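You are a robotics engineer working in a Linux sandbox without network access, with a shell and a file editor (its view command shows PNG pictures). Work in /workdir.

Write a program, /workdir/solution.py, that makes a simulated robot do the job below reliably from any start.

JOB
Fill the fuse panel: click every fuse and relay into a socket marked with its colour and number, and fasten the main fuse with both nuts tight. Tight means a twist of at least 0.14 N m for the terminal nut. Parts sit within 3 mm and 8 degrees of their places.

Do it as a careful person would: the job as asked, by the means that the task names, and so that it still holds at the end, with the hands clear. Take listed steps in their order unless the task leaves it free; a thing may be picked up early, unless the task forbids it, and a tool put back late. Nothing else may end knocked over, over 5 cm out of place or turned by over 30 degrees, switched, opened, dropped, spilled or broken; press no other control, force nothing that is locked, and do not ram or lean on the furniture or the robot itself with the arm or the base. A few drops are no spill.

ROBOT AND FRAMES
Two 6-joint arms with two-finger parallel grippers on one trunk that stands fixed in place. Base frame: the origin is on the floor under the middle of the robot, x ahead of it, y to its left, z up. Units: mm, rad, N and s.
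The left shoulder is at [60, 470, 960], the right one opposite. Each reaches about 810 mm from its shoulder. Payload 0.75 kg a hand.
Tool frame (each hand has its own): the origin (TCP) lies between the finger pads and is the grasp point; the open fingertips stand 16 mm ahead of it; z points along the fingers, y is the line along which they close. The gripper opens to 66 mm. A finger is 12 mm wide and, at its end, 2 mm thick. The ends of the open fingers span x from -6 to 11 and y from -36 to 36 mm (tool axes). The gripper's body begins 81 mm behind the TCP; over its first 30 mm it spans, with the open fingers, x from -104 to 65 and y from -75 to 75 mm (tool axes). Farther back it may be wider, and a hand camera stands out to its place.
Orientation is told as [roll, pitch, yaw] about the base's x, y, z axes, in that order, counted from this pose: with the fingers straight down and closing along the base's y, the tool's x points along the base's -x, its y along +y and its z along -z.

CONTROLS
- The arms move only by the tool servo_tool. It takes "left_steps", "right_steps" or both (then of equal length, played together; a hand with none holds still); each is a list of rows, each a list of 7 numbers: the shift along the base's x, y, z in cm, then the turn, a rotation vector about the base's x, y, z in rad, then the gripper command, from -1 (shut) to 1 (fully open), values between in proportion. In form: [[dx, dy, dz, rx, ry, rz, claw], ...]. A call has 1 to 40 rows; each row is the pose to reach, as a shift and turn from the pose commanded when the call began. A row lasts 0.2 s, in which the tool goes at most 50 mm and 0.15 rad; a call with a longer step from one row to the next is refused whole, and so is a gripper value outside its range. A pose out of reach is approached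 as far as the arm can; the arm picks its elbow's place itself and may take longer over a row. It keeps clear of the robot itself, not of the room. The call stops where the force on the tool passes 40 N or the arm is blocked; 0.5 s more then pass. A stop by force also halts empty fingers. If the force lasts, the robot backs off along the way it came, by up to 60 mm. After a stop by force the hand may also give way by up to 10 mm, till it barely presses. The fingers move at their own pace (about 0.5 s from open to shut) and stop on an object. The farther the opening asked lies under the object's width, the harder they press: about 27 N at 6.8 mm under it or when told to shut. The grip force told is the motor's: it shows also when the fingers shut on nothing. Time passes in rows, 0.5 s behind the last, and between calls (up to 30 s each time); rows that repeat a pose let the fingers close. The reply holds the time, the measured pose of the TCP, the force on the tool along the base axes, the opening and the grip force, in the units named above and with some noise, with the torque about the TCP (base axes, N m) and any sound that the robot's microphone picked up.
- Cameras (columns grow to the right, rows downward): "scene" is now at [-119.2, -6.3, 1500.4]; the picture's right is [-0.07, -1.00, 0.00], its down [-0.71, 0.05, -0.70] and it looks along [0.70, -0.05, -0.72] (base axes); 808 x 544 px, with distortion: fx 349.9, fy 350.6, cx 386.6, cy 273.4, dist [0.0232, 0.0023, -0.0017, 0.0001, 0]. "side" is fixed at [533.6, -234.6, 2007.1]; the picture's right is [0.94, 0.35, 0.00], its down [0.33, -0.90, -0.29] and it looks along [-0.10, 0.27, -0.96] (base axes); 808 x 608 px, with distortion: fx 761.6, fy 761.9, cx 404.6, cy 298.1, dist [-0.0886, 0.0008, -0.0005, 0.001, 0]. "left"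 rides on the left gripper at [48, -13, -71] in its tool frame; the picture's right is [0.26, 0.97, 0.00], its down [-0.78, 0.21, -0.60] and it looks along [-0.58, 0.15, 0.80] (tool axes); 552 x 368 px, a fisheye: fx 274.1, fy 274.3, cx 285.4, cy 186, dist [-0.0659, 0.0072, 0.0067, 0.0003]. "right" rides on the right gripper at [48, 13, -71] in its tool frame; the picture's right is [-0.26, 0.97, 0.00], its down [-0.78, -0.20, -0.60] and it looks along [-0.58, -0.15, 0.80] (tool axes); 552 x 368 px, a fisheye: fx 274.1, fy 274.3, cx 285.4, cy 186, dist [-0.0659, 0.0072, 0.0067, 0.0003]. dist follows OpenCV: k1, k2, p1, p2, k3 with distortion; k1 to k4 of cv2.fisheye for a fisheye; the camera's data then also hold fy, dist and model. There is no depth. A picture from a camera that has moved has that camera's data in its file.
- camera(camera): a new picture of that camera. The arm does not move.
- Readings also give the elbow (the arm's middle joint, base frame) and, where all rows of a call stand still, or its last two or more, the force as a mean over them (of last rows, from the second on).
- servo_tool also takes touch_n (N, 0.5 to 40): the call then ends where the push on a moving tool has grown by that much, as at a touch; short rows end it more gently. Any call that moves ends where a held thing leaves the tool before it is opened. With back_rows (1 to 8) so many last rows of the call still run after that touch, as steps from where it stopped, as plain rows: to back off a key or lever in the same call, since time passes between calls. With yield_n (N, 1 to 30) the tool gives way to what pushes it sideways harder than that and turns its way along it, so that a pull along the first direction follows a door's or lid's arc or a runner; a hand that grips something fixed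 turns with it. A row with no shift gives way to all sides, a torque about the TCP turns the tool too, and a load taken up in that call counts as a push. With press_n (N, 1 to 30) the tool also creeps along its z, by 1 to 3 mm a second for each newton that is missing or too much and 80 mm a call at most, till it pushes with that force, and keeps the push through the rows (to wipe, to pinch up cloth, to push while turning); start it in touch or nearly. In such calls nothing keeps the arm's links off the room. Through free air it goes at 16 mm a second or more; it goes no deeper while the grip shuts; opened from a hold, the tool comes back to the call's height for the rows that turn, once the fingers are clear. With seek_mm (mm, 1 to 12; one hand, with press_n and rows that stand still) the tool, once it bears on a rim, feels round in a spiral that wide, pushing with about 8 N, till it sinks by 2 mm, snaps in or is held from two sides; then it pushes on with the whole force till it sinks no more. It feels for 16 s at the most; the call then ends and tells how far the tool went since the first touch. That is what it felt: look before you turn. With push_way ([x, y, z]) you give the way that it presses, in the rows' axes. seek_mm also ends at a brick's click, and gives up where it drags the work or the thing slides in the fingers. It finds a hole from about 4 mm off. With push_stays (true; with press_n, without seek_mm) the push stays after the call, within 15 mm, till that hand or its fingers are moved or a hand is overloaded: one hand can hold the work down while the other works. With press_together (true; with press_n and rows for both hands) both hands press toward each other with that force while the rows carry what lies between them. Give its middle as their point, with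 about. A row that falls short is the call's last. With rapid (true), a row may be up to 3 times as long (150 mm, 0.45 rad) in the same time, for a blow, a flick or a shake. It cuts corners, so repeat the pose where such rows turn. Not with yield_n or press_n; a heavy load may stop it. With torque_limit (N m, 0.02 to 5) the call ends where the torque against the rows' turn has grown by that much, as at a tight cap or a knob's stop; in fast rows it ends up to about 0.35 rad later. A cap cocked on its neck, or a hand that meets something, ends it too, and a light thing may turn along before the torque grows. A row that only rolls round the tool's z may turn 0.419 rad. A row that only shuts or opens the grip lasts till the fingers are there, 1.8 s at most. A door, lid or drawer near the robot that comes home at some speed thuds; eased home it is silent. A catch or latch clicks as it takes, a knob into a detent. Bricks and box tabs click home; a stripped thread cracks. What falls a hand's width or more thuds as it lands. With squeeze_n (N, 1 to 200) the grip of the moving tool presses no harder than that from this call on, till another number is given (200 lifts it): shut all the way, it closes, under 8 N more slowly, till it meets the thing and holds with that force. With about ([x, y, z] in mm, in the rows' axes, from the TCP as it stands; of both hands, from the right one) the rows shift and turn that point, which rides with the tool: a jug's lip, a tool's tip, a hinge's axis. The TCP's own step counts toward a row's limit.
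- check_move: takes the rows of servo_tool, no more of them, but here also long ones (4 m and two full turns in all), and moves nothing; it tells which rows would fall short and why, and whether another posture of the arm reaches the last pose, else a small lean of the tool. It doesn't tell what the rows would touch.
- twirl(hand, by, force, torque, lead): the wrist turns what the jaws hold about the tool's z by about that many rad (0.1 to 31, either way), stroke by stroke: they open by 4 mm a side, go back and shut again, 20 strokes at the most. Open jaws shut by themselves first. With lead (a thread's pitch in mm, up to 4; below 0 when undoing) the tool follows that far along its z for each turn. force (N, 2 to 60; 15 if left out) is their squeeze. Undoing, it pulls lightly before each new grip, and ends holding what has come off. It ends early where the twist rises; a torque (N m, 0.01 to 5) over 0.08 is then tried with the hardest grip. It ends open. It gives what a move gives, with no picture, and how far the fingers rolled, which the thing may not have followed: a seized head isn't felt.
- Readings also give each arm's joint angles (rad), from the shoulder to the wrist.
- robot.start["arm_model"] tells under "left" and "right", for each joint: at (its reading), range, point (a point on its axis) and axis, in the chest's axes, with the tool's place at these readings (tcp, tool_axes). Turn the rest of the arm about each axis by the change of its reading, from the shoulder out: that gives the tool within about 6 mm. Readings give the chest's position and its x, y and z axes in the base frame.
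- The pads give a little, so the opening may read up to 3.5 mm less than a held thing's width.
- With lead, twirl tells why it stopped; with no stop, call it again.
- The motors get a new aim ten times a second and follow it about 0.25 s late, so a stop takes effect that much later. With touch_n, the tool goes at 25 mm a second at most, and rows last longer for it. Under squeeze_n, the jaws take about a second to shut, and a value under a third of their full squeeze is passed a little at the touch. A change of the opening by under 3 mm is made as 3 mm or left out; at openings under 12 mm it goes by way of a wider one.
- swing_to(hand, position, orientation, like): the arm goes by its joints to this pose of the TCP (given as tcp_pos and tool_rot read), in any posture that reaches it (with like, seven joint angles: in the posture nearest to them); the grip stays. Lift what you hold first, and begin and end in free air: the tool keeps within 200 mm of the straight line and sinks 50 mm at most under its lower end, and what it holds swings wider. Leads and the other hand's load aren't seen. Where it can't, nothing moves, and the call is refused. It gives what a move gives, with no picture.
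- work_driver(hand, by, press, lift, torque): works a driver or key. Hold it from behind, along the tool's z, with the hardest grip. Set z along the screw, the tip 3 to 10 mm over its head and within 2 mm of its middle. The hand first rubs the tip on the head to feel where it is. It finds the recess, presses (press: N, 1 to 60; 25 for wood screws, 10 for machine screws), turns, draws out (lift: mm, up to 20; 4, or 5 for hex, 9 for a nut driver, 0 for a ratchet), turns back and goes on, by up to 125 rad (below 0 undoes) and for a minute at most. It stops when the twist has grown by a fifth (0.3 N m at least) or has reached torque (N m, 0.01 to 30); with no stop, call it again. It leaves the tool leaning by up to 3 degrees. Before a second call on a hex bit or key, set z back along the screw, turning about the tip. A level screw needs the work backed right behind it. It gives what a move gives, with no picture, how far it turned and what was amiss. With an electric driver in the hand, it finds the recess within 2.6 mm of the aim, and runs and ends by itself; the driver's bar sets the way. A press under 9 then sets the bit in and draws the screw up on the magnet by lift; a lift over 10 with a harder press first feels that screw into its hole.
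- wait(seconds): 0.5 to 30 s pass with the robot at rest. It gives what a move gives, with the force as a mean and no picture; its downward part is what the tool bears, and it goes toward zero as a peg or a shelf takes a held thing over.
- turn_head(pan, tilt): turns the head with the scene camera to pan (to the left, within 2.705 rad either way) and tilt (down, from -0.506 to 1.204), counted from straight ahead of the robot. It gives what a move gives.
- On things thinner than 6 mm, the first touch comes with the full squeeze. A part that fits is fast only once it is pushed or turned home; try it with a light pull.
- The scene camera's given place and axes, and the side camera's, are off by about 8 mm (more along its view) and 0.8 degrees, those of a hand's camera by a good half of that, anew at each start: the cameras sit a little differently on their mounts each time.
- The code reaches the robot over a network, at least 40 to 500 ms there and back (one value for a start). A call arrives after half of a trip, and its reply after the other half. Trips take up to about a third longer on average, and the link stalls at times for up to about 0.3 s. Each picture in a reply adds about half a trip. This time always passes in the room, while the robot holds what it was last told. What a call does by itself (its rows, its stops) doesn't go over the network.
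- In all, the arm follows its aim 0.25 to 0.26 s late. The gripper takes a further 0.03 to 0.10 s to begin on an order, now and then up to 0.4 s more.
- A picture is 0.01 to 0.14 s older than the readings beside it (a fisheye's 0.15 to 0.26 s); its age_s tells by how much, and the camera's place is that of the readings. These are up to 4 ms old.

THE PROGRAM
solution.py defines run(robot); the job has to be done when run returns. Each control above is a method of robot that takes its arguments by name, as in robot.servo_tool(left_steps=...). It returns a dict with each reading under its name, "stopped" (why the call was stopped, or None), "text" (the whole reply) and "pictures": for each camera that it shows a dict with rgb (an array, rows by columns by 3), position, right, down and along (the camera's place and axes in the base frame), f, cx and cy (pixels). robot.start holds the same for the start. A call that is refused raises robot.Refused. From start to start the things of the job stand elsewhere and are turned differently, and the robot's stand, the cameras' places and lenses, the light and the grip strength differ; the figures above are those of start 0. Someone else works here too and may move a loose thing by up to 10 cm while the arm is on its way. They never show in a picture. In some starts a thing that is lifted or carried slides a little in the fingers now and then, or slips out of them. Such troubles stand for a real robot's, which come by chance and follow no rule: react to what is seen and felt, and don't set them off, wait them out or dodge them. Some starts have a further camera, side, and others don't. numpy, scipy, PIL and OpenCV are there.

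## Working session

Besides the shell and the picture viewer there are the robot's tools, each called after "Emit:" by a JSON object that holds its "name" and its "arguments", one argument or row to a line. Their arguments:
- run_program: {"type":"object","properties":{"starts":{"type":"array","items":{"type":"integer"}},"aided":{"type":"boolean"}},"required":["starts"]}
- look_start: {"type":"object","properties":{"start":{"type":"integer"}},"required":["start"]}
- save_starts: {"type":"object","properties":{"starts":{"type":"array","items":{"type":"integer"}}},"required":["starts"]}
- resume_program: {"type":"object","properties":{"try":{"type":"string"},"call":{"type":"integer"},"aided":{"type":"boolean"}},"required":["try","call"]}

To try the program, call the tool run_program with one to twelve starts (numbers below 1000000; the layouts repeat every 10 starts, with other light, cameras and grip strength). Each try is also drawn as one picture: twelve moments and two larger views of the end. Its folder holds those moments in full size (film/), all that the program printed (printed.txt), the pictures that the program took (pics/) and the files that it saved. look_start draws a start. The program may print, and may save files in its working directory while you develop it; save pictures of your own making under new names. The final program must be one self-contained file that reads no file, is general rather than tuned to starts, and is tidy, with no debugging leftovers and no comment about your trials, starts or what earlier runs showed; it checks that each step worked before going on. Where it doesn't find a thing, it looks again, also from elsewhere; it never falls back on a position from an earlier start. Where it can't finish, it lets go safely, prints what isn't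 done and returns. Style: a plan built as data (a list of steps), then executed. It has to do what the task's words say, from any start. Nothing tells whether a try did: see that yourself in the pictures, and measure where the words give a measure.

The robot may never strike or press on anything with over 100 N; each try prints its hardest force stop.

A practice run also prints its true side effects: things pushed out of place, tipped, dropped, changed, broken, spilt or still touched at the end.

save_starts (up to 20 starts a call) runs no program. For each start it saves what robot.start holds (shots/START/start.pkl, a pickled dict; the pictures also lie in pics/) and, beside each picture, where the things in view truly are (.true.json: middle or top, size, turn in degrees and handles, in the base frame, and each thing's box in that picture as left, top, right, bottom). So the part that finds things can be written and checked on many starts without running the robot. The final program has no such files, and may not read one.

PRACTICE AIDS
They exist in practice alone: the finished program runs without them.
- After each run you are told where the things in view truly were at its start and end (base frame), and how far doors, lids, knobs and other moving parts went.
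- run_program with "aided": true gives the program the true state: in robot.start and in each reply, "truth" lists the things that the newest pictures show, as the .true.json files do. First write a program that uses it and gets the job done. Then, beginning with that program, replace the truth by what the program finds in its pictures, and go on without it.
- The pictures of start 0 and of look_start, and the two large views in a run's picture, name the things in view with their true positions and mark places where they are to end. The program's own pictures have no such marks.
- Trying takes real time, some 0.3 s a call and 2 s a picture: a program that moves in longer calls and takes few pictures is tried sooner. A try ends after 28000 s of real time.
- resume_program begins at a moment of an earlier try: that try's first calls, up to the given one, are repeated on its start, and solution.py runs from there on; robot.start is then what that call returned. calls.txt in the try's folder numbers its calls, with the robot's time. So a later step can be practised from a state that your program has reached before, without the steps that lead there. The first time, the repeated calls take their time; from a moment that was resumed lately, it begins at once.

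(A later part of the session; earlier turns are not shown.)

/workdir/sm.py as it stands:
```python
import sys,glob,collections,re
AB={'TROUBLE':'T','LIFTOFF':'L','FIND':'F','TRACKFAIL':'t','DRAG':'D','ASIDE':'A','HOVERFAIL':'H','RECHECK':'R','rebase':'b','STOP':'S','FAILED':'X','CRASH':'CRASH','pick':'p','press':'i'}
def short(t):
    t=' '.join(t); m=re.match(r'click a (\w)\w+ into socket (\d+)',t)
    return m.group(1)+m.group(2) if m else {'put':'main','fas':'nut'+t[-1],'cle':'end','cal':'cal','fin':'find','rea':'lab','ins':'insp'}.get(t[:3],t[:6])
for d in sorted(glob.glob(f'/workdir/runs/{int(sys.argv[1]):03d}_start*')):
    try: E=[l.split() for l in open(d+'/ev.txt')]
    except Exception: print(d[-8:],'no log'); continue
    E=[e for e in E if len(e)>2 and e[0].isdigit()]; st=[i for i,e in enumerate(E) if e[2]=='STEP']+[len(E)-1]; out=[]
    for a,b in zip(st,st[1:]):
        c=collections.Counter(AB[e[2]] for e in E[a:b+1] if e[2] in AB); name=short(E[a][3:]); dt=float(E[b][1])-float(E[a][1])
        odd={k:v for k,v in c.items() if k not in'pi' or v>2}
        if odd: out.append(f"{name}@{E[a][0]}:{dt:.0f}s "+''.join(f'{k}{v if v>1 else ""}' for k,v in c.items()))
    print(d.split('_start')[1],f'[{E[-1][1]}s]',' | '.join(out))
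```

Emit:
{"name": "run_program", "arguments": {
  "starts": [33,35]
}}

```text
start 33: the program ran to its end; ended at 2986 s after 1355 calls; force stops 0; side effects: none; picture: runs/016_start33/film.png
truly, at the start (base frame, mm): main fuse middle [545.0, 200.0, 826.0], turned -15.0 degrees; green blade fuse middle [544.0, 320.0, 804.0], turned 163.0 degrees; yellow blade fuse middle [456.0, 181.0, 804.0], turned -27.0 degrees; blue blade fuse middle [500.0, 318.0, 804.0], turned -25.0 degrees; orange blade fuse middle [458.0, 110.0, 804.0], turned 118.0 degrees; yellow blade fuse middle [702.0, 108.0, 804.0], turned -55.0 degrees; red blade fuse middle [553.0, 411.0, 804.0], turned -49.0 degrees; green blade fuse middle [646.0, 382.0, 804.0], turned -88.0 degrees; orange blade fuse middle [589.0, 331.0, 804.0], turned -46.0 degrees; pink cartridge fuse middle [553.0, -159.0, 819.0], turned -93.0 degrees; yellow cartridge fuse middle [602.0, -257.0, 819.0], turned -93.0 degrees; green cartridge fuse middle [497.0, -204.0, 819.0], turned -93.0 degrees; pink cartridge fuse middle [548.0, -255.0, 819.0], turned -93.0 degrees; red cartridge fuse middle [607.0, -161.0, 819.0], turned -93.0 degrees; black relay middle [494.0, -252.0, 825.0], turned -93.0 degrees; white relay middle [604.0, -209.0, 825.0], turned -93.0 degrees
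truly, at the end (base frame, mm): main fuse middle [585.0, -43.0, 840.0], turned 90.0 degrees; green blade fuse middle [528.0, 134.0, 828.0], turned -89.0 degrees; yellow blade fuse middle [530.0, 18.0, 828.0], turned -89.0 degrees; blue blade fuse middle [529.0, 76.0, 828.0], turned -89.0 degrees; orange blade fuse middle [531.0, -69.0, 828.0], turned 91.0 degrees; yellow blade fuse middle [680.0, 173.0, 804.0], turned -60.0 degrees; red blade fuse middle [530.0, -11.0, 828.0], turned -89.0 degrees; green blade fuse middle [531.0, -40.0, 829.0], turned -89.0 degrees; orange blade fuse middle [530.0, 47.0, 828.0], turned -89.0 degrees; pink cartridge fuse middle [584.0, 137.0, 832.0], turned -89.0 degrees; yellow cartridge fuse middle [584.0, 108.0, 832.0], turned -89.0 degrees; green cartridge fuse middle [585.0, 79.0, 832.0], turned -89.0 degrees; pink cartridge fuse middle [585.0, 50.0, 832.0], turned -90.0 degrees; red cartridge fuse middle [585.0, 21.0, 832.0], turned -89.0 degrees; black relay middle [638.0, -47.0, 831.0], turned -89.0 degrees; white relay middle [637.0, 61.0, 832.0], turned -90.0 degrees
Not done: click a blade into socket 2 (the yellow blade does not come within reach).
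383 MB 25 steps 2986 s 2976 real {'press': 27, 'DRAG': 12, 'FIND': 13, 'TRACKFAIL': 10, 'TROUBLE': 7, 'BACKOFF': 7, 'FAILED': 3, 'LIFTOFF': 1}

start 35: the program ran to its end; ended at 2185 s after 1135 calls; force stops 0; side effects: none; picture: runs/016_start35/film.png
truly, at the start (base frame, mm): main fuse middle [663.0, 322.0, 818.0], turned -161.0 degrees; green blade fuse middle [399.0, 216.0, 804.0], turned -52.0 degrees; yellow blade fuse middle [411.0, 294.0, 804.0], turned 134.0 degrees; blue blade fuse middle [537.0, 382.0, 804.0], turned -55.0 degrees; orange blade fuse middle [640.0, 384.0, 804.0], turned 56.0 degrees; yellow blade fuse middle [446.0, 463.0, 804.0], turned -109.0 degrees; red blade fuse middle [591.0, 467.0, 804.0], turned 169.0 degrees; green blade fuse middle [461.0, 397.0, 804.0], turned 46.0 degrees; orange blade fuse middle [459.0, 226.0, 808.0], turned -90.0 degrees; pink cartridge fuse middle [497.0, -92.0, 819.0], turned -83.0 degrees; yellow cartridge fuse middle [562.0, -181.0, 819.0], turned -83.0 degrees; green cartridge fuse middle [449.0, -146.0, 819.0], turned -83.0 degrees; pink cartridge fuse middle [509.0, -187.0, 819.0], turned -83.0 degrees; red cartridge fuse middle [551.0, -85.0, 819.0], turned -83.0 degrees; black relay middle [455.0, -193.0, 825.0], turned -83.0 degrees; white relay middle [557.0, -133.0, 825.0], turned -83.0 degrees
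truly, at the end (base frame, mm): main fuse middle [534.0, 7.0, 840.0], turned 90.0 degrees; green blade fuse middle [481.0, 185.0, 828.0], turned -89.0 degrees; yellow blade fuse middle [481.0, 156.0, 829.0], turned -90.0 degrees; blue blade fuse middle [481.0, 127.0, 828.0], turned -90.0 degrees; orange blade fuse middle [480.0, 98.0, 828.0], turned -90.0 degrees; yellow blade fuse middle [480.0, 69.0, 828.0], turned -91.0 degrees; red blade fuse middle [480.0, 40.0, 829.0], turned -90.0 degrees; green blade fuse middle [480.0, 11.0, 828.0], turned -90.0 degrees; orange blade fuse middle [480.0, -18.0, 828.0], turned -90.0 degrees; pink cartridge fuse middle [536.0, 101.0, 832.0], turned -90.0 degrees; yellow cartridge fuse middle [536.0, 159.0, 832.0], turned -91.0 degrees; green cartridge fuse middle [536.0, 130.0, 832.0], turned -89.0 degrees; pink cartridge fuse middle [536.0, 188.0, 832.0], turned -89.0 degrees; red cartridge fuse middle [536.0, 72.0, 832.0], turned -90.0 degrees; black relay middle [587.0, 3.0, 832.0], turned -90.0 degrees; white relay middle [587.0, 111.0, 831.0], turned -90.0 degrees
405 MB 26 steps 2185 s 2446 real {'press': 34, 'LIFTOFF': 6, 'ASIDE': 1, 'TROUBLE': 5, 'BACKOFF': 5, 'FAILED': 1}
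```

```bash
cd /workdir && ls && wc -l src/*.py && cp -r src src_016 && python sm.py 16
```

```text
bench.pkl
bench.py
cal.pkl
cal.py
cam.py
col.pkl
dev.py
e.sh
e10.py
e11.py
e12.py
e2.py
e3.py
e5.py
e6.py
e8.py
e9.py
ed.py
exp_head.py
fake.py
fing.pkl
fing.py
fit.py
fr.py
fr2.py
geo.py
k.py
kin.py
mk.sh
mos.py
mos2.py
mos3.py
ov.py
p1.py
pan.pkl
pan.py
pan2.py
pics
runs
sh.py
shots
sight.pkl
sm.py
solution.py
src
src_014
src_015
start0
t1.py
t10.py
t11.py
t12.py
t13.py
t14.py
t15.py
t16.py
t17.py
t18.py
t19.py
t2.py
t20.py
t21.py
t22.py
t23.py
t24.py
t25.py
t26.py
t27.py
t28.py
t29.py
t3.py
t30.py
t31.py
t32.py
t33.py
t34.py
t35.py
t36.py
t37.py
t38.py
t39.py
t4.py
t40.py
t41.py
t42.py
t43.py
t44.py
t45.py
t46.py
t47.py
t48.py
t49.py
t5.py
t50.py
t51.py
t52.py
t53.py
t54.py
t55.py
t56.py
t57.py
t58.py
t6.py
t7.py
t8.py
t9.py
v
x_dev.py
x_head.py
x_lib.py
   123 src/a_geo.py
    91 src/b_model.py
   192 src/c_view.py
   283 src/d_arm.py
    74 src/e_panel.py
   141 src/f_room.py
   321 src/g_plan.py
   331 src/h_look.py
    52 src/i_move.py
   234 src/k_job.py
   202 src/l_hands.py
   194 src/m_job.py
  2238 total
33 [2982s] b2@301:153s D4F4t3TX | b1@349:74s p3i2 | r16@404:94s p3Ti | r14@476:101s p3Ti2 | c12@552:95s p3Ti | c9@663:92s p3Ti | b2@706:158s D4F4t4TX | b2@758:135s D4F4t2TX | main@808:111s p3tFi | nut2@1121:436s p2i2L
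35 [2181s] r16@366:208s p2i8L6A | c13@520:68s p4Ti | c11@596:62s p3Ti | main@700:57s p4Ti | nut1@731:350s p2Ti | nut2@934:56s piTX
```

```bash
cd /workdir && cat src/a_geo.py src/b_model.py src/c_view.py src/d_arm.py
```

```text
import contextlib
import functools
import itertools

import cv2
import numpy as np
from scipy import ndimage
from scipy.optimize import least_squares
from scipy.spatial.transform import Rotation

# ----------------------------------------------------------------------------------------------
# Geometry. Poses are 4 x 4 matrices. "World" is the panel's frame: its origin is the middle of
# the panel's top, x runs from the blade row to the relay row, z is up. Units: mm, rad, N.
# ----------------------------------------------------------------------------------------------

EX, EY, EZ = np.eye(3)
DOWN = np.diag([-1.0, 1.0, -1.0])
norm = np.linalg.norm


def pose(R=None, p=(0, 0, 0)):
    T = np.eye(4)
    if R is not None:
        T[:3, :3] = R
    T[:3, 3] = p
    return T


def poses(R, p):
    T = np.tile(np.eye(4), (len(R), 1, 1))
    T[:, :3, :3], T[:, :3, 3] = R, p
    return T


def shift(*p):
    return pose(None, np.ravel(p))


def inv(T):
    return pose(T[:3, :3].T, -T[:3, :3].T @ T[:3, 3])


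def rot(vector):
    return cv2.Rodrigues(np.asarray(vector, float))[0]


def rotvec(R):
    return Rotation.from_matrix(R[:3, :3]).as_rotvec()


def rx(a):
    return rot((a, 0, 0))


def ry(a):
    return rot((0, a, 0))


def rz(a):
    return rot((0, 0, a))


def apply(T, P):
    return np.asarray(P, float) @ T[:3, :3].T + T[:3, 3]


def apply_each(T, P):
    """The points in each of a stack of poses."""
    return P @ np.swapaxes(T[:, :3, :3], 1, 2) + T[:, None, :3, 3]


def twist(x):
    return pose(rot(x[3:6]), x[:3])


def untwist(T):
    return np.r_[T[:3, 3], rotvec(T)]


def adjoint(T):
    """Takes a small motion (shift, turn) from a frame to the frame that this one has the pose T in."""
    R = T[:3, :3]
    return np.block([[R, np.cross(T[:3, 3], R.T).T], [0 * R, R]])


def blend(A, B, t):
    return pose(A[:3, :3] @ rot(t * rotvec(A[:3, :3].T @ B[:3, :3])), A[:3, 3] * (1 - t) + B[:3, 3] * t)


def unit(v):
    return np.asarray(v, float) / (norm(v, axis=-1, keepdims=True) + 1e-12)


def wrap(a, period=2 * np.pi):
    return (a + period / 2) % period - period / 2


def heading(v):
    return np.arctan2(v[1], v[0])


def nearest_rotation(M):
    u, _, vt = np.linalg.svd(np.asarray(M, float))
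    return u @ vt


def first(items):
    return items[0]


def leaning(azimuth, lean, camera_low=True):
    """Tool axes for fingers that point down, tipped by `lean` so that the wrist lies toward `azimuth`."""
    return rz(azimuth + np.pi) @ ry(-lean) @ rz(0 if camera_low else np.pi) @ DOWN


class Trouble(Exception):
    """A step did not come off; the text says what was seen or felt."""


class OutOfReach(Trouble):
    """A part cannot be got at as things stand."""


# ----------------------------------------------------------------------------------------------
# Dimensions of the panel, the parts and the gripper.
# ----------------------------------------------------------------------------------------------

BENCH = -30.0
HOLDER_TOP = -11.0
# The two wooden holders: size of the top, and middles of the slots in it.
HOLDERS = (((210.0, 112.0), [(x, y) for x in (35.8, -20.2, -76.2) for y in (40, 0, -40) if (x, y) != (35.8, -40)]),
           ((210.0, 134.0), []))

# Size of each body. A part's own frame has its origin under the middle of the body, as it is fitted.
BODY = {"blade": (29.0, 9.0, 21.5), "cartridge": (15.0, 12.0, 28.0), "relay": (26.0, 22.0, 24.0),
        "main": (17.0, 25.0, 14.0), "nut": (18.0, 18.0, 14.0)}
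PINS = {"blade": 12.5, "cartridge": 0.0, "relay": 12.0, "main": 0.0, "nut": 0.0}
SUNK = {"cartridge": 14.0, "relay": 12.0}        # how deep they stand in the tray
POCKET = {"blade": 7.0, "cartridge": 11.0, "relay": 3.0}

# Kind, socket middle and label middle.
SOCKETS = ([("blade", (-47.6, 105.25 - 29 * i), (-72.0, 105.3 - 29 * i)) for i in range(8)]
           + [("cartridge", (7.25, 107.7 - 29 * i), (-11.2, 107.7 - 29 * i)) for i in range(5)]
           + [("relay", (59.15, 84.7 - 54 * i), (36.17, 84.65 - 54 * i)) for i in range(4)])
LABELS = [(*label, 15.1, 24.1) for _, _, label in SOCKETS] + [(-14.7, -73.0, 9.1, 44.1)]
STUDS = np.array([(5.1, -48.1), (5.1, -98.1)])
STUD_TOP, COLLAR_TOP = 20.0, 5.0
MAIN_HOME = pose(rz(np.pi / 2), (*STUDS.mean(0), 3.0))
NUT_START, NUT_SEAT = 12.8, 7.0             # height of a nut where its thread takes, and where it is down
TIGHT = 0.16                                # N m

# Sections of a finger along the tool's z: z, x from, x to, y from, y to (y outward from the tip's face).
FINGER = np.array([(16, -2.5, 7.5, 0.0, 1.7), (-20, -15.7, 15.0, 3.7, 17.3), (-40, -23.0, 20.0, 5.8, 25.0),
                   (-47, -26.0, 29.0, 6.0, 27.0), (-60, -29.0, 31.0, 6.0, 28.0), (-81, -21.0, 23.0, 6.0, 28.0)])
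FINGERTIP = np.array([2.5, 0.0, 16.0])
FULL_OPENING = 66.0


def lines(spec):
    """Turns (from, to, outward, count) into an array of (point, tangent, outward) along edges."""
    out = []
    for a, b, outward, count in spec:
        a, b = np.array(a, float), np.array(b, float)
        out += [[a + (b - a) * (i + 0.5) / count, unit(b - a), outward] for i in range(count)]
    return np.array(out, float).reshape(-1, 3, 3)


def moved(T, edges):
    return np.stack([apply(T, edges[:, 0]), edges[:, 1] @ T[:3, :3].T, edges[:, 2] @ T[:3, :3].T], 1)


def rectangle(x, y, length, width, sign=1):
    spec = []
    for s in (-1, 1):
        u, v = x + s * length / 2, y + s * width / 2
        spec.append(((u, y - 0.4 * width, 0), (u, y + 0.4 * width, 0), (s * sign, 0, 0), max(2, round(width / 4))))
        spec.append(((x - 0.4 * length, v, 0), (x + 0.4 * length, v, 0), (0, s * sign, 0), max(2, round(length / 4))))
    return lines(spec)


def circle(x, y, z, radius, count):
    """Edge points of a level circle; a negative radius makes it a hole."""
    a = np.arange(count) * 2 * np.pi / count
    out = np.c_[np.cos(a), np.sin(a), 0 * a]
    return np.stack([(x, y, z) + radius * out, np.cross(EZ, out), out], 1)


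LABEL_EDGES = np.concatenate([rectangle(*label) for label in LABELS])
SOCKET_EDGES = [rectangle(*middle, BODY[kind][0] + 0.55, BODY[kind][1] + 0.55, -1) for kind, middle, _ in SOCKETS]


def finger_edges(opening):
    """The straight edges of both fingers that outline them for the hand's camera."""
    spec = []
    for s in (-1, 1):
        y = s * (opening / 2 + 0.05)
        near, far = np.array([7.43, y, 16.0]), np.array([-2.41, y, 16.0])
        outer = near + s * 1.6 * EY
        back, front = np.array([-0.366, s * 0.104, -1]), np.array([0.205, s * 0.433, -1])
        spec += [(far + 2 * back, far + 50 * back, (0, -s, 0), 14),
                 (outer + 2 * front, outer + 30 * front, (0, s, 0.3), 12),
                 (near - 2 * EX, far + 1.5 * EX, (0, -s, 0), 6)]
    return lines(spec)


def finger_points(opening, heights, across=2):
    """Points on the outline of the fingers: array of (finger, height, point, xyz)."""
    x0, x1, y0, y1 = (np.interp(-heights, -FINGER[:, 0], FINGER[:, k])[:, None] for k in range(1, 5))
    t = np.linspace(0, 1, across)
    u, v = np.r_[t, t, 0, 1], np.r_[0 * t, 0 * t + 1, 0.5, 0.5]
    x, y = x0 + (x1 - x0) * u, opening / 2 + y0 + (y1 - y0) * v
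    return np.array([np.stack([x, s * y, heights[:, None] + 0 * x], -1) for s in (-1, 1)])


# ----------------------------------------------------------------------------------------------
# Pictures, and fitting of edge models to them.
# ----------------------------------------------------------------------------------------------

GLARE = np.sqrt(232 + 8)                    # the level of a feature image over which nothing can be told apart


def sample(image, uv):
    """The image at these pixels; NaN outside it."""
    count = uv.size // 2
    rows = np.zeros((count // 256 + 1, 256, 2), np.float32)
    rows.reshape(-1, 2)[:count] = uv.reshape(-1, 2)
    values = cv2.remap(image, rows, None, cv2.INTER_LINEAR, borderValue=(np.nan,) * 4)
    return values.reshape((-1,) + image.shape[2:])[:count].reshape(uv.shape[:-1] + image.shape[2:])


class View:
    """One picture with its lens. `given` is the camera's pose as told, `T` takes world points to its axes."""

    def __init__(self, picture):
        self.raw = np.array(picture["rgb"], np.uint8)
        axes = np.array([picture["right"], picture["down"], picture["along"]], float).T
        self.given = pose(nearest_rotation(axes), picture["position"])
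        self.f = np.array([picture["f"], picture.get("fy", picture["f"])], float)
        self.c = np.array([picture["cx"], picture["cy"]], float)
        self.k = np.r_[np.asarray(picture.get("dist", ()), float), np.zeros(5)]
        self.fisheye = picture.get("model") == "fisheye"
        self.T = inv(self.given)
        self.neutral, self.likeness = None, {}
        self.hidden = np.zeros(self.raw.shape[:2], bool)
        if self.fisheye:
            rows, columns = np.indices(self.hidden.shape)
            self.hidden = np.hypot(columns - self.c[0], rows - self.c[1]) > 0.99 * self.f[0]

    @property
    def rgb(self):
        return self.raw.astype(np.float32)

    @property
    def eye(self):
        return inv(self.T)[:3, 3]

    def project(self, P):
        """Pixels of points in the camera's axes."""
        x, y, z, k = P[..., 0], P[..., 1], P[..., 2], self.k
        if self.fisheye:
            r = np.hypot(x, y) + 1e-9
            angle = np.arctan2(r, z)
            t = np.minimum(angle * angle, 2.5)
            gain = angle * (1 + t * (k[0] + t * (k[1] + t * (k[2] + t * k[3])))) / r
            u, v = gain * x, gain * y
        else:
            x, y = x / np.maximum(z, 1), y / np.maximum(z, 1)
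            r2 = np.minimum(x * x + y * y, 4.0)
            gain = 1 + r2 * (k[0] + r2 * (k[1] + r2 * k[4]))
            u = x * gain + 2 * k[2] * x * y + k[3] * (r2 + 2 * x * x)
            v = y * gain + k[2] * (r2 + 2 * y * y) + 2 * k[3] * x * y
        return np.stack([u, v], -1) * self.f + self.c

    def pixels(self, P):
        return self.project(apply(self.T, P))

    def ray(self, column, row):
        """World direction in which a fisheye's pixel looks."""
        d = (np.stack([column, row], -1) - self.c) / self.f
        angles = np.linspace(0, 1.4, 50)
        radii = (self.project(np.c_[np.sin(angles), 0 * angles, np.cos(angles)])[:, 0] - self.c[0]) / self.f[0]
        angle = np.interp(norm(d, axis=-1), radii, angles)[..., None]
        return np.concatenate([unit(d) * np.sin(angle), np.cos(angle)], -1) @ self.T[:3, :3]

    def cover(self, corners, grow=2):
        """Mask of the convex body with these corners (camera's axes)."""
        t = np.linspace(0, 0.5, 3)[:, None, None, None]
        points = (corners[None, :, None] * t + corners[None, None] * (1 - t)).reshape(-1, 3)
        mask = np.zeros(self.hidden.shape, np.uint8)
        hull = cv2.convexHull(self.project(points).round().astype(np.int32))
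        cv2.fillConvexPoly(mask, hull, 1)
        if grow:
            cv2.polylines(mask, [hull], True, 1, 2 * grow + 1)
        return mask > 0

    def feature(self, values, blur):
        """A smoothed feature image with NaN where something is in the way."""
        image = cv2.GaussianBlur(np.sqrt(values + 8), (0, 0), blur)
        image[self.hidden] = np.nan
        return image

    def grey(self, blur=0.6):
        return self.feature(self.rgb.mean(2), blur)

    def colour(self, blur=0.6):
        return self.feature(self.rgb, blur)


def ground(xs, ys, z):
    x, y = np.meshgrid(xs, ys, indexing="ij")
    return np.stack([x, y, np.full(x.shape, float(z))], -1)


def normals(view, T, edges):
    """Pixels of the edge points and their outward normals in the picture."""
    P = apply(T, edges[:, 0])
    at = view.project(P)
    along = view.project(P + 0.1 * edges[:, 1] @ T[:3, :3].T) - at
    out = view.project(P + 0.1 * edges[:, 2] @ T[:3, :3].T) - at
    n = unit(along[:, ::-1] * (1, -1))
    return at, n * np.where((n * out).sum(1) < 0, -1, 1)[:, None]


def find_steps(image, at, n, reach):
    """Offset and height of the clearest step along each normal: a fall in a one-channel image, else any change."""
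    s = np.arange(-reach - 1, reach + 1.01, 0.5)
    values = sample(image, at[:, None] + n[:, None] * s[None, :, None])
    step = values[:, :-2] - values[:, 2:]
    if step.ndim == 3:
        step = norm(step, axis=2) / np.sqrt(step.shape[2])
    seen = np.isfinite(step).all(1) & (values.reshape(len(at), -1) < GLARE).any(1)
    step = np.nan_to_num(step)
    inner = step[:, 1:-1]
    peak = (inner >= step[:, :-2]) & (inner >= step[:, 2:])
    i = (inner * peak * np.exp(-0.5 * (s[2:-2] / reach) ** 2)).argmax(1) + 1
    k = np.arange(len(i))
    low, top, high = step[k, i - 1], step[k, i], step[k, i + 1]
    offset = s[1:-1][i] + 0.5 * np.clip(0.5 * (low - high) / np.minimum(low - 2 * top + high, -1e-6), -1, 1)
    return offset, np.where(seen, top * peak[k, i - 1], np.nan)


class Fit:
    """Result of `align`: correction X, its information matrix, and how many edge points bear it out."""

    def __init__(self, X, information, good, seen):
        self.X, self.information, self.good, self.seen = X, information, good, seen
        self.support = good / max(seen, 1)


def align(sights, sigma, X=None, reaches=(4, 2.5, 1.5, 1.5), floor=0.35):
    """Finds the small motion X that lays models on pictures. A sight is (view, image, T, edges), seen at T @ X."""
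    X, sights = np.eye(4) if X is None else X, [sight for sight in sights if len(sight[3])]
    if not sights:
        return Fit(X, np.zeros((6, 6)), 0, 0)
    prior = np.diag(np.r_[1 / np.asarray(sigma, float) ** 2, 1 / 0.25 ** 2])
    swell = 0.0
    for reach in reaches:
        found, seen = [], 0
        for view, image, T, edges in sights:
            at, n = normals(view, T @ X, edges)
            offset, height = find_steps(image, at, n, reach)
            ok = np.nan_to_num(height) > floor
            seen += np.isfinite(height).sum()
            found.append((view, T, edges[ok, 0], (at + n * offset[:, None])[ok], n[ok], height[ok]))
        for _ in range(3):
            rows, misses, weights = [], [], []
            for view, T, P, target, n, height in found:
                Q = apply(T @ X, P)
                at = view.project(Q)
                G = np.stack([((view.project(Q + 0.01 * d) - at) * n).sum(1) / 0.01 for d in (T @ X)[:3, :3].T], 1)
                rows.append(np.c_[G, np.cross(P, G), np.ones(len(P))])
                misses.append(((at - target) * n).sum(1) + swell)
                weights.append(np.minimum(1, height / (3 * floor)))
            J, miss = np.concatenate(rows), np.concatenate(misses)
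            w = np.concatenate(weights) / (1 + (4 * miss / reach) ** 2) / 0.45 ** 2
            H = J.T @ (J * w[:, None])
            step = -np.linalg.solve(H + prior, J.T @ (w * miss) + prior @ np.r_[untwist(X), swell])
            X, swell = X @ twist(step), swell + step[6]
    information = H[:6, :6] - np.outer(H[:6, 6], H[:6, 6]) / (H[6, 6] + prior[6, 6])
    return Fit(X, information, int((np.abs(miss) < 0.8).sum()), int(seen))
< truncated lines 381-397 >
...step = sample(image, at - half) - sample(image, at + half)
            if step.ndim == 3:
                step = norm(step, axis=2) / np.sqrt(step.shape[2])
            score += np.nan_to_num(np.clip(step, -cap, cap), nan=0.2 * cap).sum(1)
        top = tries[np.argsort(-score)[:20]]
        best = top[0]
        spread = np.linalg.cholesky(0.7 * (top - best).T @ (top - best) / len(top) + 0.1 * spread @ spread.T)
    return twist(best * sigma)


# ----------------------------------------------------------------------------------------------
# One arm: kinematics, self-calibration, and moves that make up for sag and friction.
# ----------------------------------------------------------------------------------------------

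JOINTS = [0, 1, 3, 4, 5, 6]
MAX_REACH = 592.0
SOFTNESS = np.array([0.006, 0.005, 0.004, 0.017, 0.017, 0.055])     # how the joints give, rad per N m


class Kinematics:
    """Waist, shoulder, elbow and a roll-pitch-roll wrist; all angles are zero with the arm straight up."""

    def __init__(self, model, chest):
        points, tip = np.array(model["point"])[JOINTS] + chest, np.array(model["tcp"]) + chest
        self.shoulder = points[1]
        self.links = norm(np.diff([points[1], points[2], points[4], tip], axis=0), axis=1)
        q = self.inverse(pose(nearest_rotation(np.array(model["tool_axes"]).T), tip))
        sign = np.sign((self.jacobian(q)[3:].T * np.array(model["axis"])[JOINTS]).sum(1))
        zero = np.array(model["at"])[JOINTS] - sign * q
        self.limits = np.sort((np.array(model["range"])[JOINTS] - zero[:, None]) * sign[:, None], 1)

    def chain(self, q):
        R, p, axes, points = np.eye(3), self.shoulder, [], []
        for angle, axis, length in zip(q, (EZ, EY, EY, EZ, EY, EZ), (0, self.links[0], 0, self.links[1], 0, self.links[2])):
            axes.append(R @ axis)
            points.append(p)
            R = R @ rot(axis * angle)
            p = p + R[:, 2] * length
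        return pose(R, p), np.array(axes), np.array(points)

    def forward(self, q):
        return self.chain(q)[0]

    def jacobian(self, q):
        T, axes, points = self.chain(q)
        return np.vstack([np.cross(axes, T[:3, 3] - points).T, axes.T])

    def levers(self, q):
        """How the fingertips move with each joint, m per rad."""
        T, axes, points = self.chain(q)
        return np.cross(axes, apply(T, FINGERTIP) - points).T / 1000

    def wrist(self, T):
        return T[..., :3, 3] - T[..., :3, 2] * self.links[2] - self.shoulder

    def inverse(self, T):
        """Joint angles for a pose, or for each of a stack of poses."""
        (x, y, z), (a, b) = np.moveaxis(self.wrist(T), -1, 0), self.links[:2]
        waist = np.arctan2(y, x)
        elbow = np.arccos(np.clip((x * x + y * y + z * z - a * a - b * b) / (2 * a * b), -1, 1))
        lift = np.arctan2(np.hypot(x, y), z) - np.arctan2(b * np.sin(elbow), a + b * np.cos(elbow))
        forearm = Rotation.from_euler("ZY", np.stack([waist, lift + elbow], -1)).as_matrix()
        M = np.swapaxes(forearm, -1, -2) @ T[..., :3, :3]
        return np.stack([waist, lift, elbow, np.arctan2(M[..., 1, 2], M[..., 0, 2]),
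                         np.arccos(np.clip(M[..., 2, 2], -1, 1)), np.arctan2(M[..., 2, 1], -M[..., 2, 0])], -1)

    def reach(self, q):
        a, b = self.links[:2]
        return np.sqrt(a * a + b * b + 2 * a * b * np.cos(np.maximum(q[..., 2], 0)))

    def weight(self, q):
        """Rough torque of the arm's own weight on each joint, N m."""
        T, axes, points = self.chain(q)
        masses = ((2, (points[1] + points[2]) / 2, 0.8), (3, (points[2] + points[4]) / 2, 0.75),
                  (6, apply(T, (-15, 0, -115)), 0.9))
        torque = np.zeros(6)
        for carried_by, middle, mass in masses:
            torque[:carried_by] += (axes * np.cross(middle - points, -9.81e-3 * mass * EZ)).sum(1)[:carried_by]
        return torque


class Arm:
    def __init__(self, robot, side):
        self.robot, self.side = robot, side
        self.sign = 1 if side == "left" else -1
        self.clicked = False                # a click has been heard since this was last cleared
        start = robot.start
        self.kin = Kinematics(start["arm_model"][side], np.array(start["chest position"]))
        self.note(start)
        self.given_mount = inv(self.read) @ View(start["pictures"][side]).given
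        self.command, self.claw = self.read, 1.0
        self.rest = pose(DOWN, (380, 500 * self.sign, 1020))
        self.base = np.eye(4)               # the panel in the robot's base frame, as this arm has it
        self.offsets = np.zeros(6)          # true joint angles less those that are read
        self.hand = np.eye(4)               # the true tool frame in that of the arm's model
        self.mount = self.given_mount       # the camera in the tool's frame
        self.local = np.eye(4)              # what the latest picture adds to the calibration, in the world
        self.sightings, self.finger_fit = [], None
        self.neutral = None                 # the panel's grey in this hand's camera
        self.load = None                    # the part in the hand
        self.bearing = 0.0                  # the force with which the fingertips are to push down
        self.lags = []
        self.sag = np.array([0, 0.002, 0.004, 0.01, 0.01, 0.01])
        self.band = np.array([0.004, 0.013, 0.008, 0.003, 0.003, 0.005])
        self.bias = np.zeros(6)

    # -- readings

    def note(self, reply):
        self.reply = reply
        R = Rotation.from_euler("xyz", reply[self.side + "_tool_rot"]).as_matrix() @ DOWN
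        self.read = pose(R, reply[self.side + "_tcp_pos"])
        self.opening = reply[self.side + "_opening"]
        self.clicked |= "snap" in str(reply.get("heard", ""))

    @property
    def q(self):
        return self.kin.inverse(self.read)

    @property
    def shoulder(self):
        return apply(inv(self.base), self.kin.shoulder)

    def tool_at(self, q):
        return self.local @ inv(self.base) @ self.kin.forward(q + self.offsets) @ self.hand

    @property
    def tool(self):
        return self.tool_at(self.q)

    def place(self, q, tool):
        """Takes in where a picture shows the tool to be at these joint angles."""
        self.local = np.eye(4)
        self.local = tool @ inv(self.tool_at(q))

    def joints_for(self, T):
        return self.kin.inverse(self.base @ inv(self.local) @ T @ inv(self.hand)) - self.offsets

    def slack(self, T):
        """How far a pose lies inside the arm's reach and joint ranges, in mm or their like."""
        q = self.joints_for(T)
        stretch = np.maximum(self.kin.reach(q), norm(self.kin.wrist(self.base @ T), axis=-1) - 4)
        ranges = np.minimum(q - self.kin.limits[:, 0], self.kin.limits[:, 1] - q).min(-1) - 0.08
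        return np.min([MAX_REACH - stretch, 150 * ranges, 150 * (q[..., 4] - 0.3), stretch - 230], 0)

    # -- pictures

    def look(self):
        view = View(self.robot.camera(camera=self.side)["pictures"][self.side])
        self.read = view.given @ inv(self.given_mount)
        view.q, view.opening, view.bare, view.neutral = self.q, self.opening, view.hidden, self.neutral
        self.locate(view)
        return view

    def locate(self, view):
        """Gives a picture its pose in the world and masks the fingers in it."""
        view.tool, view.mount = self.tool_at(view.q), self.mount
        view.T = inv(view.tool @ self.mount)
        view.hidden = view.bare.copy()
        for finger in apply(inv(self.mount), finger_points(view.opening, FINGER[:, 0])[:, :, :4]):
            for a, b in zip(finger, finger[1:]):
                view.hidden |= view.cover(np.r_[a, b])

    def calibrate(self, base_guess):
        """Panel pose, joint offsets, hand and camera mount from all sightings of the panel and of the fingers."""
        prior = 1 / np.r_[40, 40, 30, 0.004, 0.004, 0.15, [0.035] * 6, [1.3] * 3, [0.004] * 3, [5.0] * 3, [0.008] * 3]
        self.local, one = np.eye(4), np.eye(6)
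        for _ in range(6):
            now = np.r_[untwist(inv(base_guess) @ self.base), self.offsets, untwist(self.hand),
                        untwist(self.mount @ inv(self.given_mount))]
            blocks = []
            for q, camera, root in self.sightings:
                tool, J = self.tool_at(q), self.kin.jacobian(q + self.offsets)
                J = np.kron(np.eye(2), (self.base @ tool)[:3, :3].T) @ J
                blocks.append(root @ np.c_[-adjoint(inv(tool)), J, one, one, untwist(inv(tool) @ camera @ inv(self.mount))])
            if self.finger_fit:
                seen, root = self.finger_fit
                blocks.append(root @ np.c_[np.zeros((6, 18)), one, untwist(seen @ inv(self.mount))])
            rows = np.concatenate([block / (1 + block[:, -1] @ block[:, -1] / 12) ** 0.25 for block in blocks])
            step = np.linalg.lstsq(np.r_[rows[:, :-1], np.diag(prior)], np.r_[rows[:, -1], -prior * now], rcond=None)[0]
            self.base, self.offsets = self.base @ twist(step[:6]), self.offsets + step[6:12]
            self.hand, self.mount = self.hand @ twist(step[12:18]), twist(step[18:]) @ self.mount
        return np.sqrt(np.mean(rows[:, -1] ** 2))

    # -- moves

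    def play(self, commands, opening=None, **options):
        """Sends commanded poses (base frame) as rows; returns why the arm stopped, or None."""
        if opening is not None:
            self.claw = float(np.clip(2 * opening / FULL_OPENING - 1, -1, 1))
        for first in range(0, len(commands), 40):
            batch = commands[first:first + 40]
            rows = [[*(T[:3, 3] - self.command[:3, 3]) / 10, *rotvec(T[:3, :3] @ self.command[:3, :3].T), self.claw]
                    for T in batch]
            reply = self.robot.servo_tool(**{self.side + "_steps": [[float(v) for v in row] for row in rows]}, **options)
            self.command = batch[-1]
            self.note(reply)
            if reply["stopped"]:
                self.command = self.read
                return reply["stopped"]
        return None

    def anchor(self):
        """Makes the commanded pose a known one that holds the arm where it is."""
        self.bearing = 0.0
        command = self.kin.forward(self.q + self.lead(self.q, 0))
        angles = Rotation.from_matrix(command[:3, :3] @ DOWN).as_euler("xyz")
        self.note(self.robot.swing_to(hand=self.side, position=command[:3, 3].tolist(), orientation=angles.tolist(),
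                                      like=self.reply[self.side + "_joint angles"]))
        self.command = command

    def lead(self, q, way):
        """By how much the command has to lead each joint that moves that way."""
        return self.bias - self.sag * self.kin.weight(q) + self.band * way - self.bearing * SOFTNESS * self.kin.levers(q)[2]

    def learn(self, way):
        """Refits sag and friction to the lag of those joints that have just moved a clear way."""
        q = self.q
        self.lags = self.lags[-60:] + [(self.kin.weight(q), way, self.kin.inverse(self.command) - q)]
        weight, ways, lag = (np.array(column) for column in zip(*self.lags))
        for j in range(6):
            use = ways[:, j] != 0
            A = np.c_[np.ones(use.sum()), -weight[use, j], ways[use, j]] / 0.003
            prior = np.diag([1 / 0.004, 1 / (0.003 if j < 3 else 0.02), 1 / 0.003])
            guess = prior @ (0, 0.002, (0.004, 0.013, 0.008, 0.003, 0.003, 0.005)[j])
            fit = np.linalg.lstsq(np.r_[A, prior], np.r_[lag[use, j] / 0.003, guess], rcond=None)[0]
            self.bias[j], self.sag[j], self.band[j] = fit[0], fit[1], max(fit[2], 0.001)

    def follow(self, path, speed, opening=None):
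        """Runs through joint angles (as read) at `speed` mm a row, leading each joint by its sag and friction."""
        path = np.array([self.q] + list(path))
        tools = [self.kin.forward(q) for q in path]
        cost = [max(norm(B[:3, 3] - A[:3, 3]) / speed, norm(rotvec(inv(A) @ B)) / min(0.13, speed / 200), 1e-6)
                for A, B in zip(tools, tools[1:])]
        along = np.r_[0, np.cumsum(cost)]
        marks = np.linspace(0, along[-1], int(np.ceil(along[-1])) + 1)[1:]
        if along[-1] > 1.5:
            marks = np.r_[marks[:-1], along[-1] - 0.3, along[-1]]
        lag = self.kin.inverse(self.command) - path[0]
        previous, run, commands = path[0], np.zeros(6), []
        for mark in marks:
            q = np.array([np.interp(mark, along, column) for column in path.T])
            run = np.where((q - previous) * run < 0, 0, run) + q - previous
            lag = lag + self.lead(q, 0) - self.lead(previous, 0)
            lag = lag + np.clip(self.lead(q, np.sign(run)) - lag, -6 * np.abs(q - previous), 6 * np.abs(q - previous))
            commands.append(self.kin.forward(q + lag))
            previous = q
        stopped = self.play(self.spaced(commands), opening)
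        if stopped:
            self.anchor()
            raise Trouble(f"the {self.side} arm was stopped: {stopped}")
        return np.sign(run) * (np.abs(run) > 0.03)

    def spaced(self, commands):
        """Adds rows where a step would be longer than allowed."""
        out, last = [], self.command
        for T in commands:
            count = int(np.ceil(max(norm(T[:3, 3] - last[:3, 3]) / 48, norm(rotvec(inv(last) @ T)) / 0.145, 1e-9)))
            out += [blend(last, T, (i + 1) / count) for i in range(count)]
            last = T
        return out

    def line(self, A, B):
        count = int(max(norm(B[:3, 3] - A[:3, 3]) / 12, norm(rotvec(inv(A) @ B)) / 0.08)) + 1
        return [self.joints_for(blend(A, B, (i + 1) / count)) for i in range(count)]

    def glide(self, T, speed, opening=None):
        """Moves the tool along a straight line to a world pose."""
        self.follow(self.line(self.tool, T), speed, opening)

    def arc(self, a, b):
        count = int(np.abs(b - a).max() / 0.03) + 1
        return [a + (b - a) * (i + 1) / count for i in range(count)]

    def bear_down(self, T, force):
        """Aims at a pose, and as far beyond it as the joints give when the fingertips push straight down."""
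        q, self.bearing = self.joints_for(T), force
        start, end = self.kin.inverse(self.command), q + self.lead(q, -np.tanh(20 * self.kin.levers(q)[2]))
        shares = np.minimum(1, np.arange(1, force / 3 + 5) / (force / 3 + 2))
        if self.play(self.spaced([self.kin.forward(start + share * (end - start)) for share in shares])):
            self.anchor()

    def seek(self, force, width):
        """Feels for a hole and pushes into it, the command going askew just as the joints give."""
        levers = self.kin.levers(self.q)
        way = -unit(levers @ (SOFTNESS * levers[2]))
        self.play([self.command] * 3, press_n=float(-force * way[2]), push_way=way.tolist(), seek_mm=width)

    def grip(self, opening):
        if self.play([self.command] * 2, opening):
            self.anchor()
```

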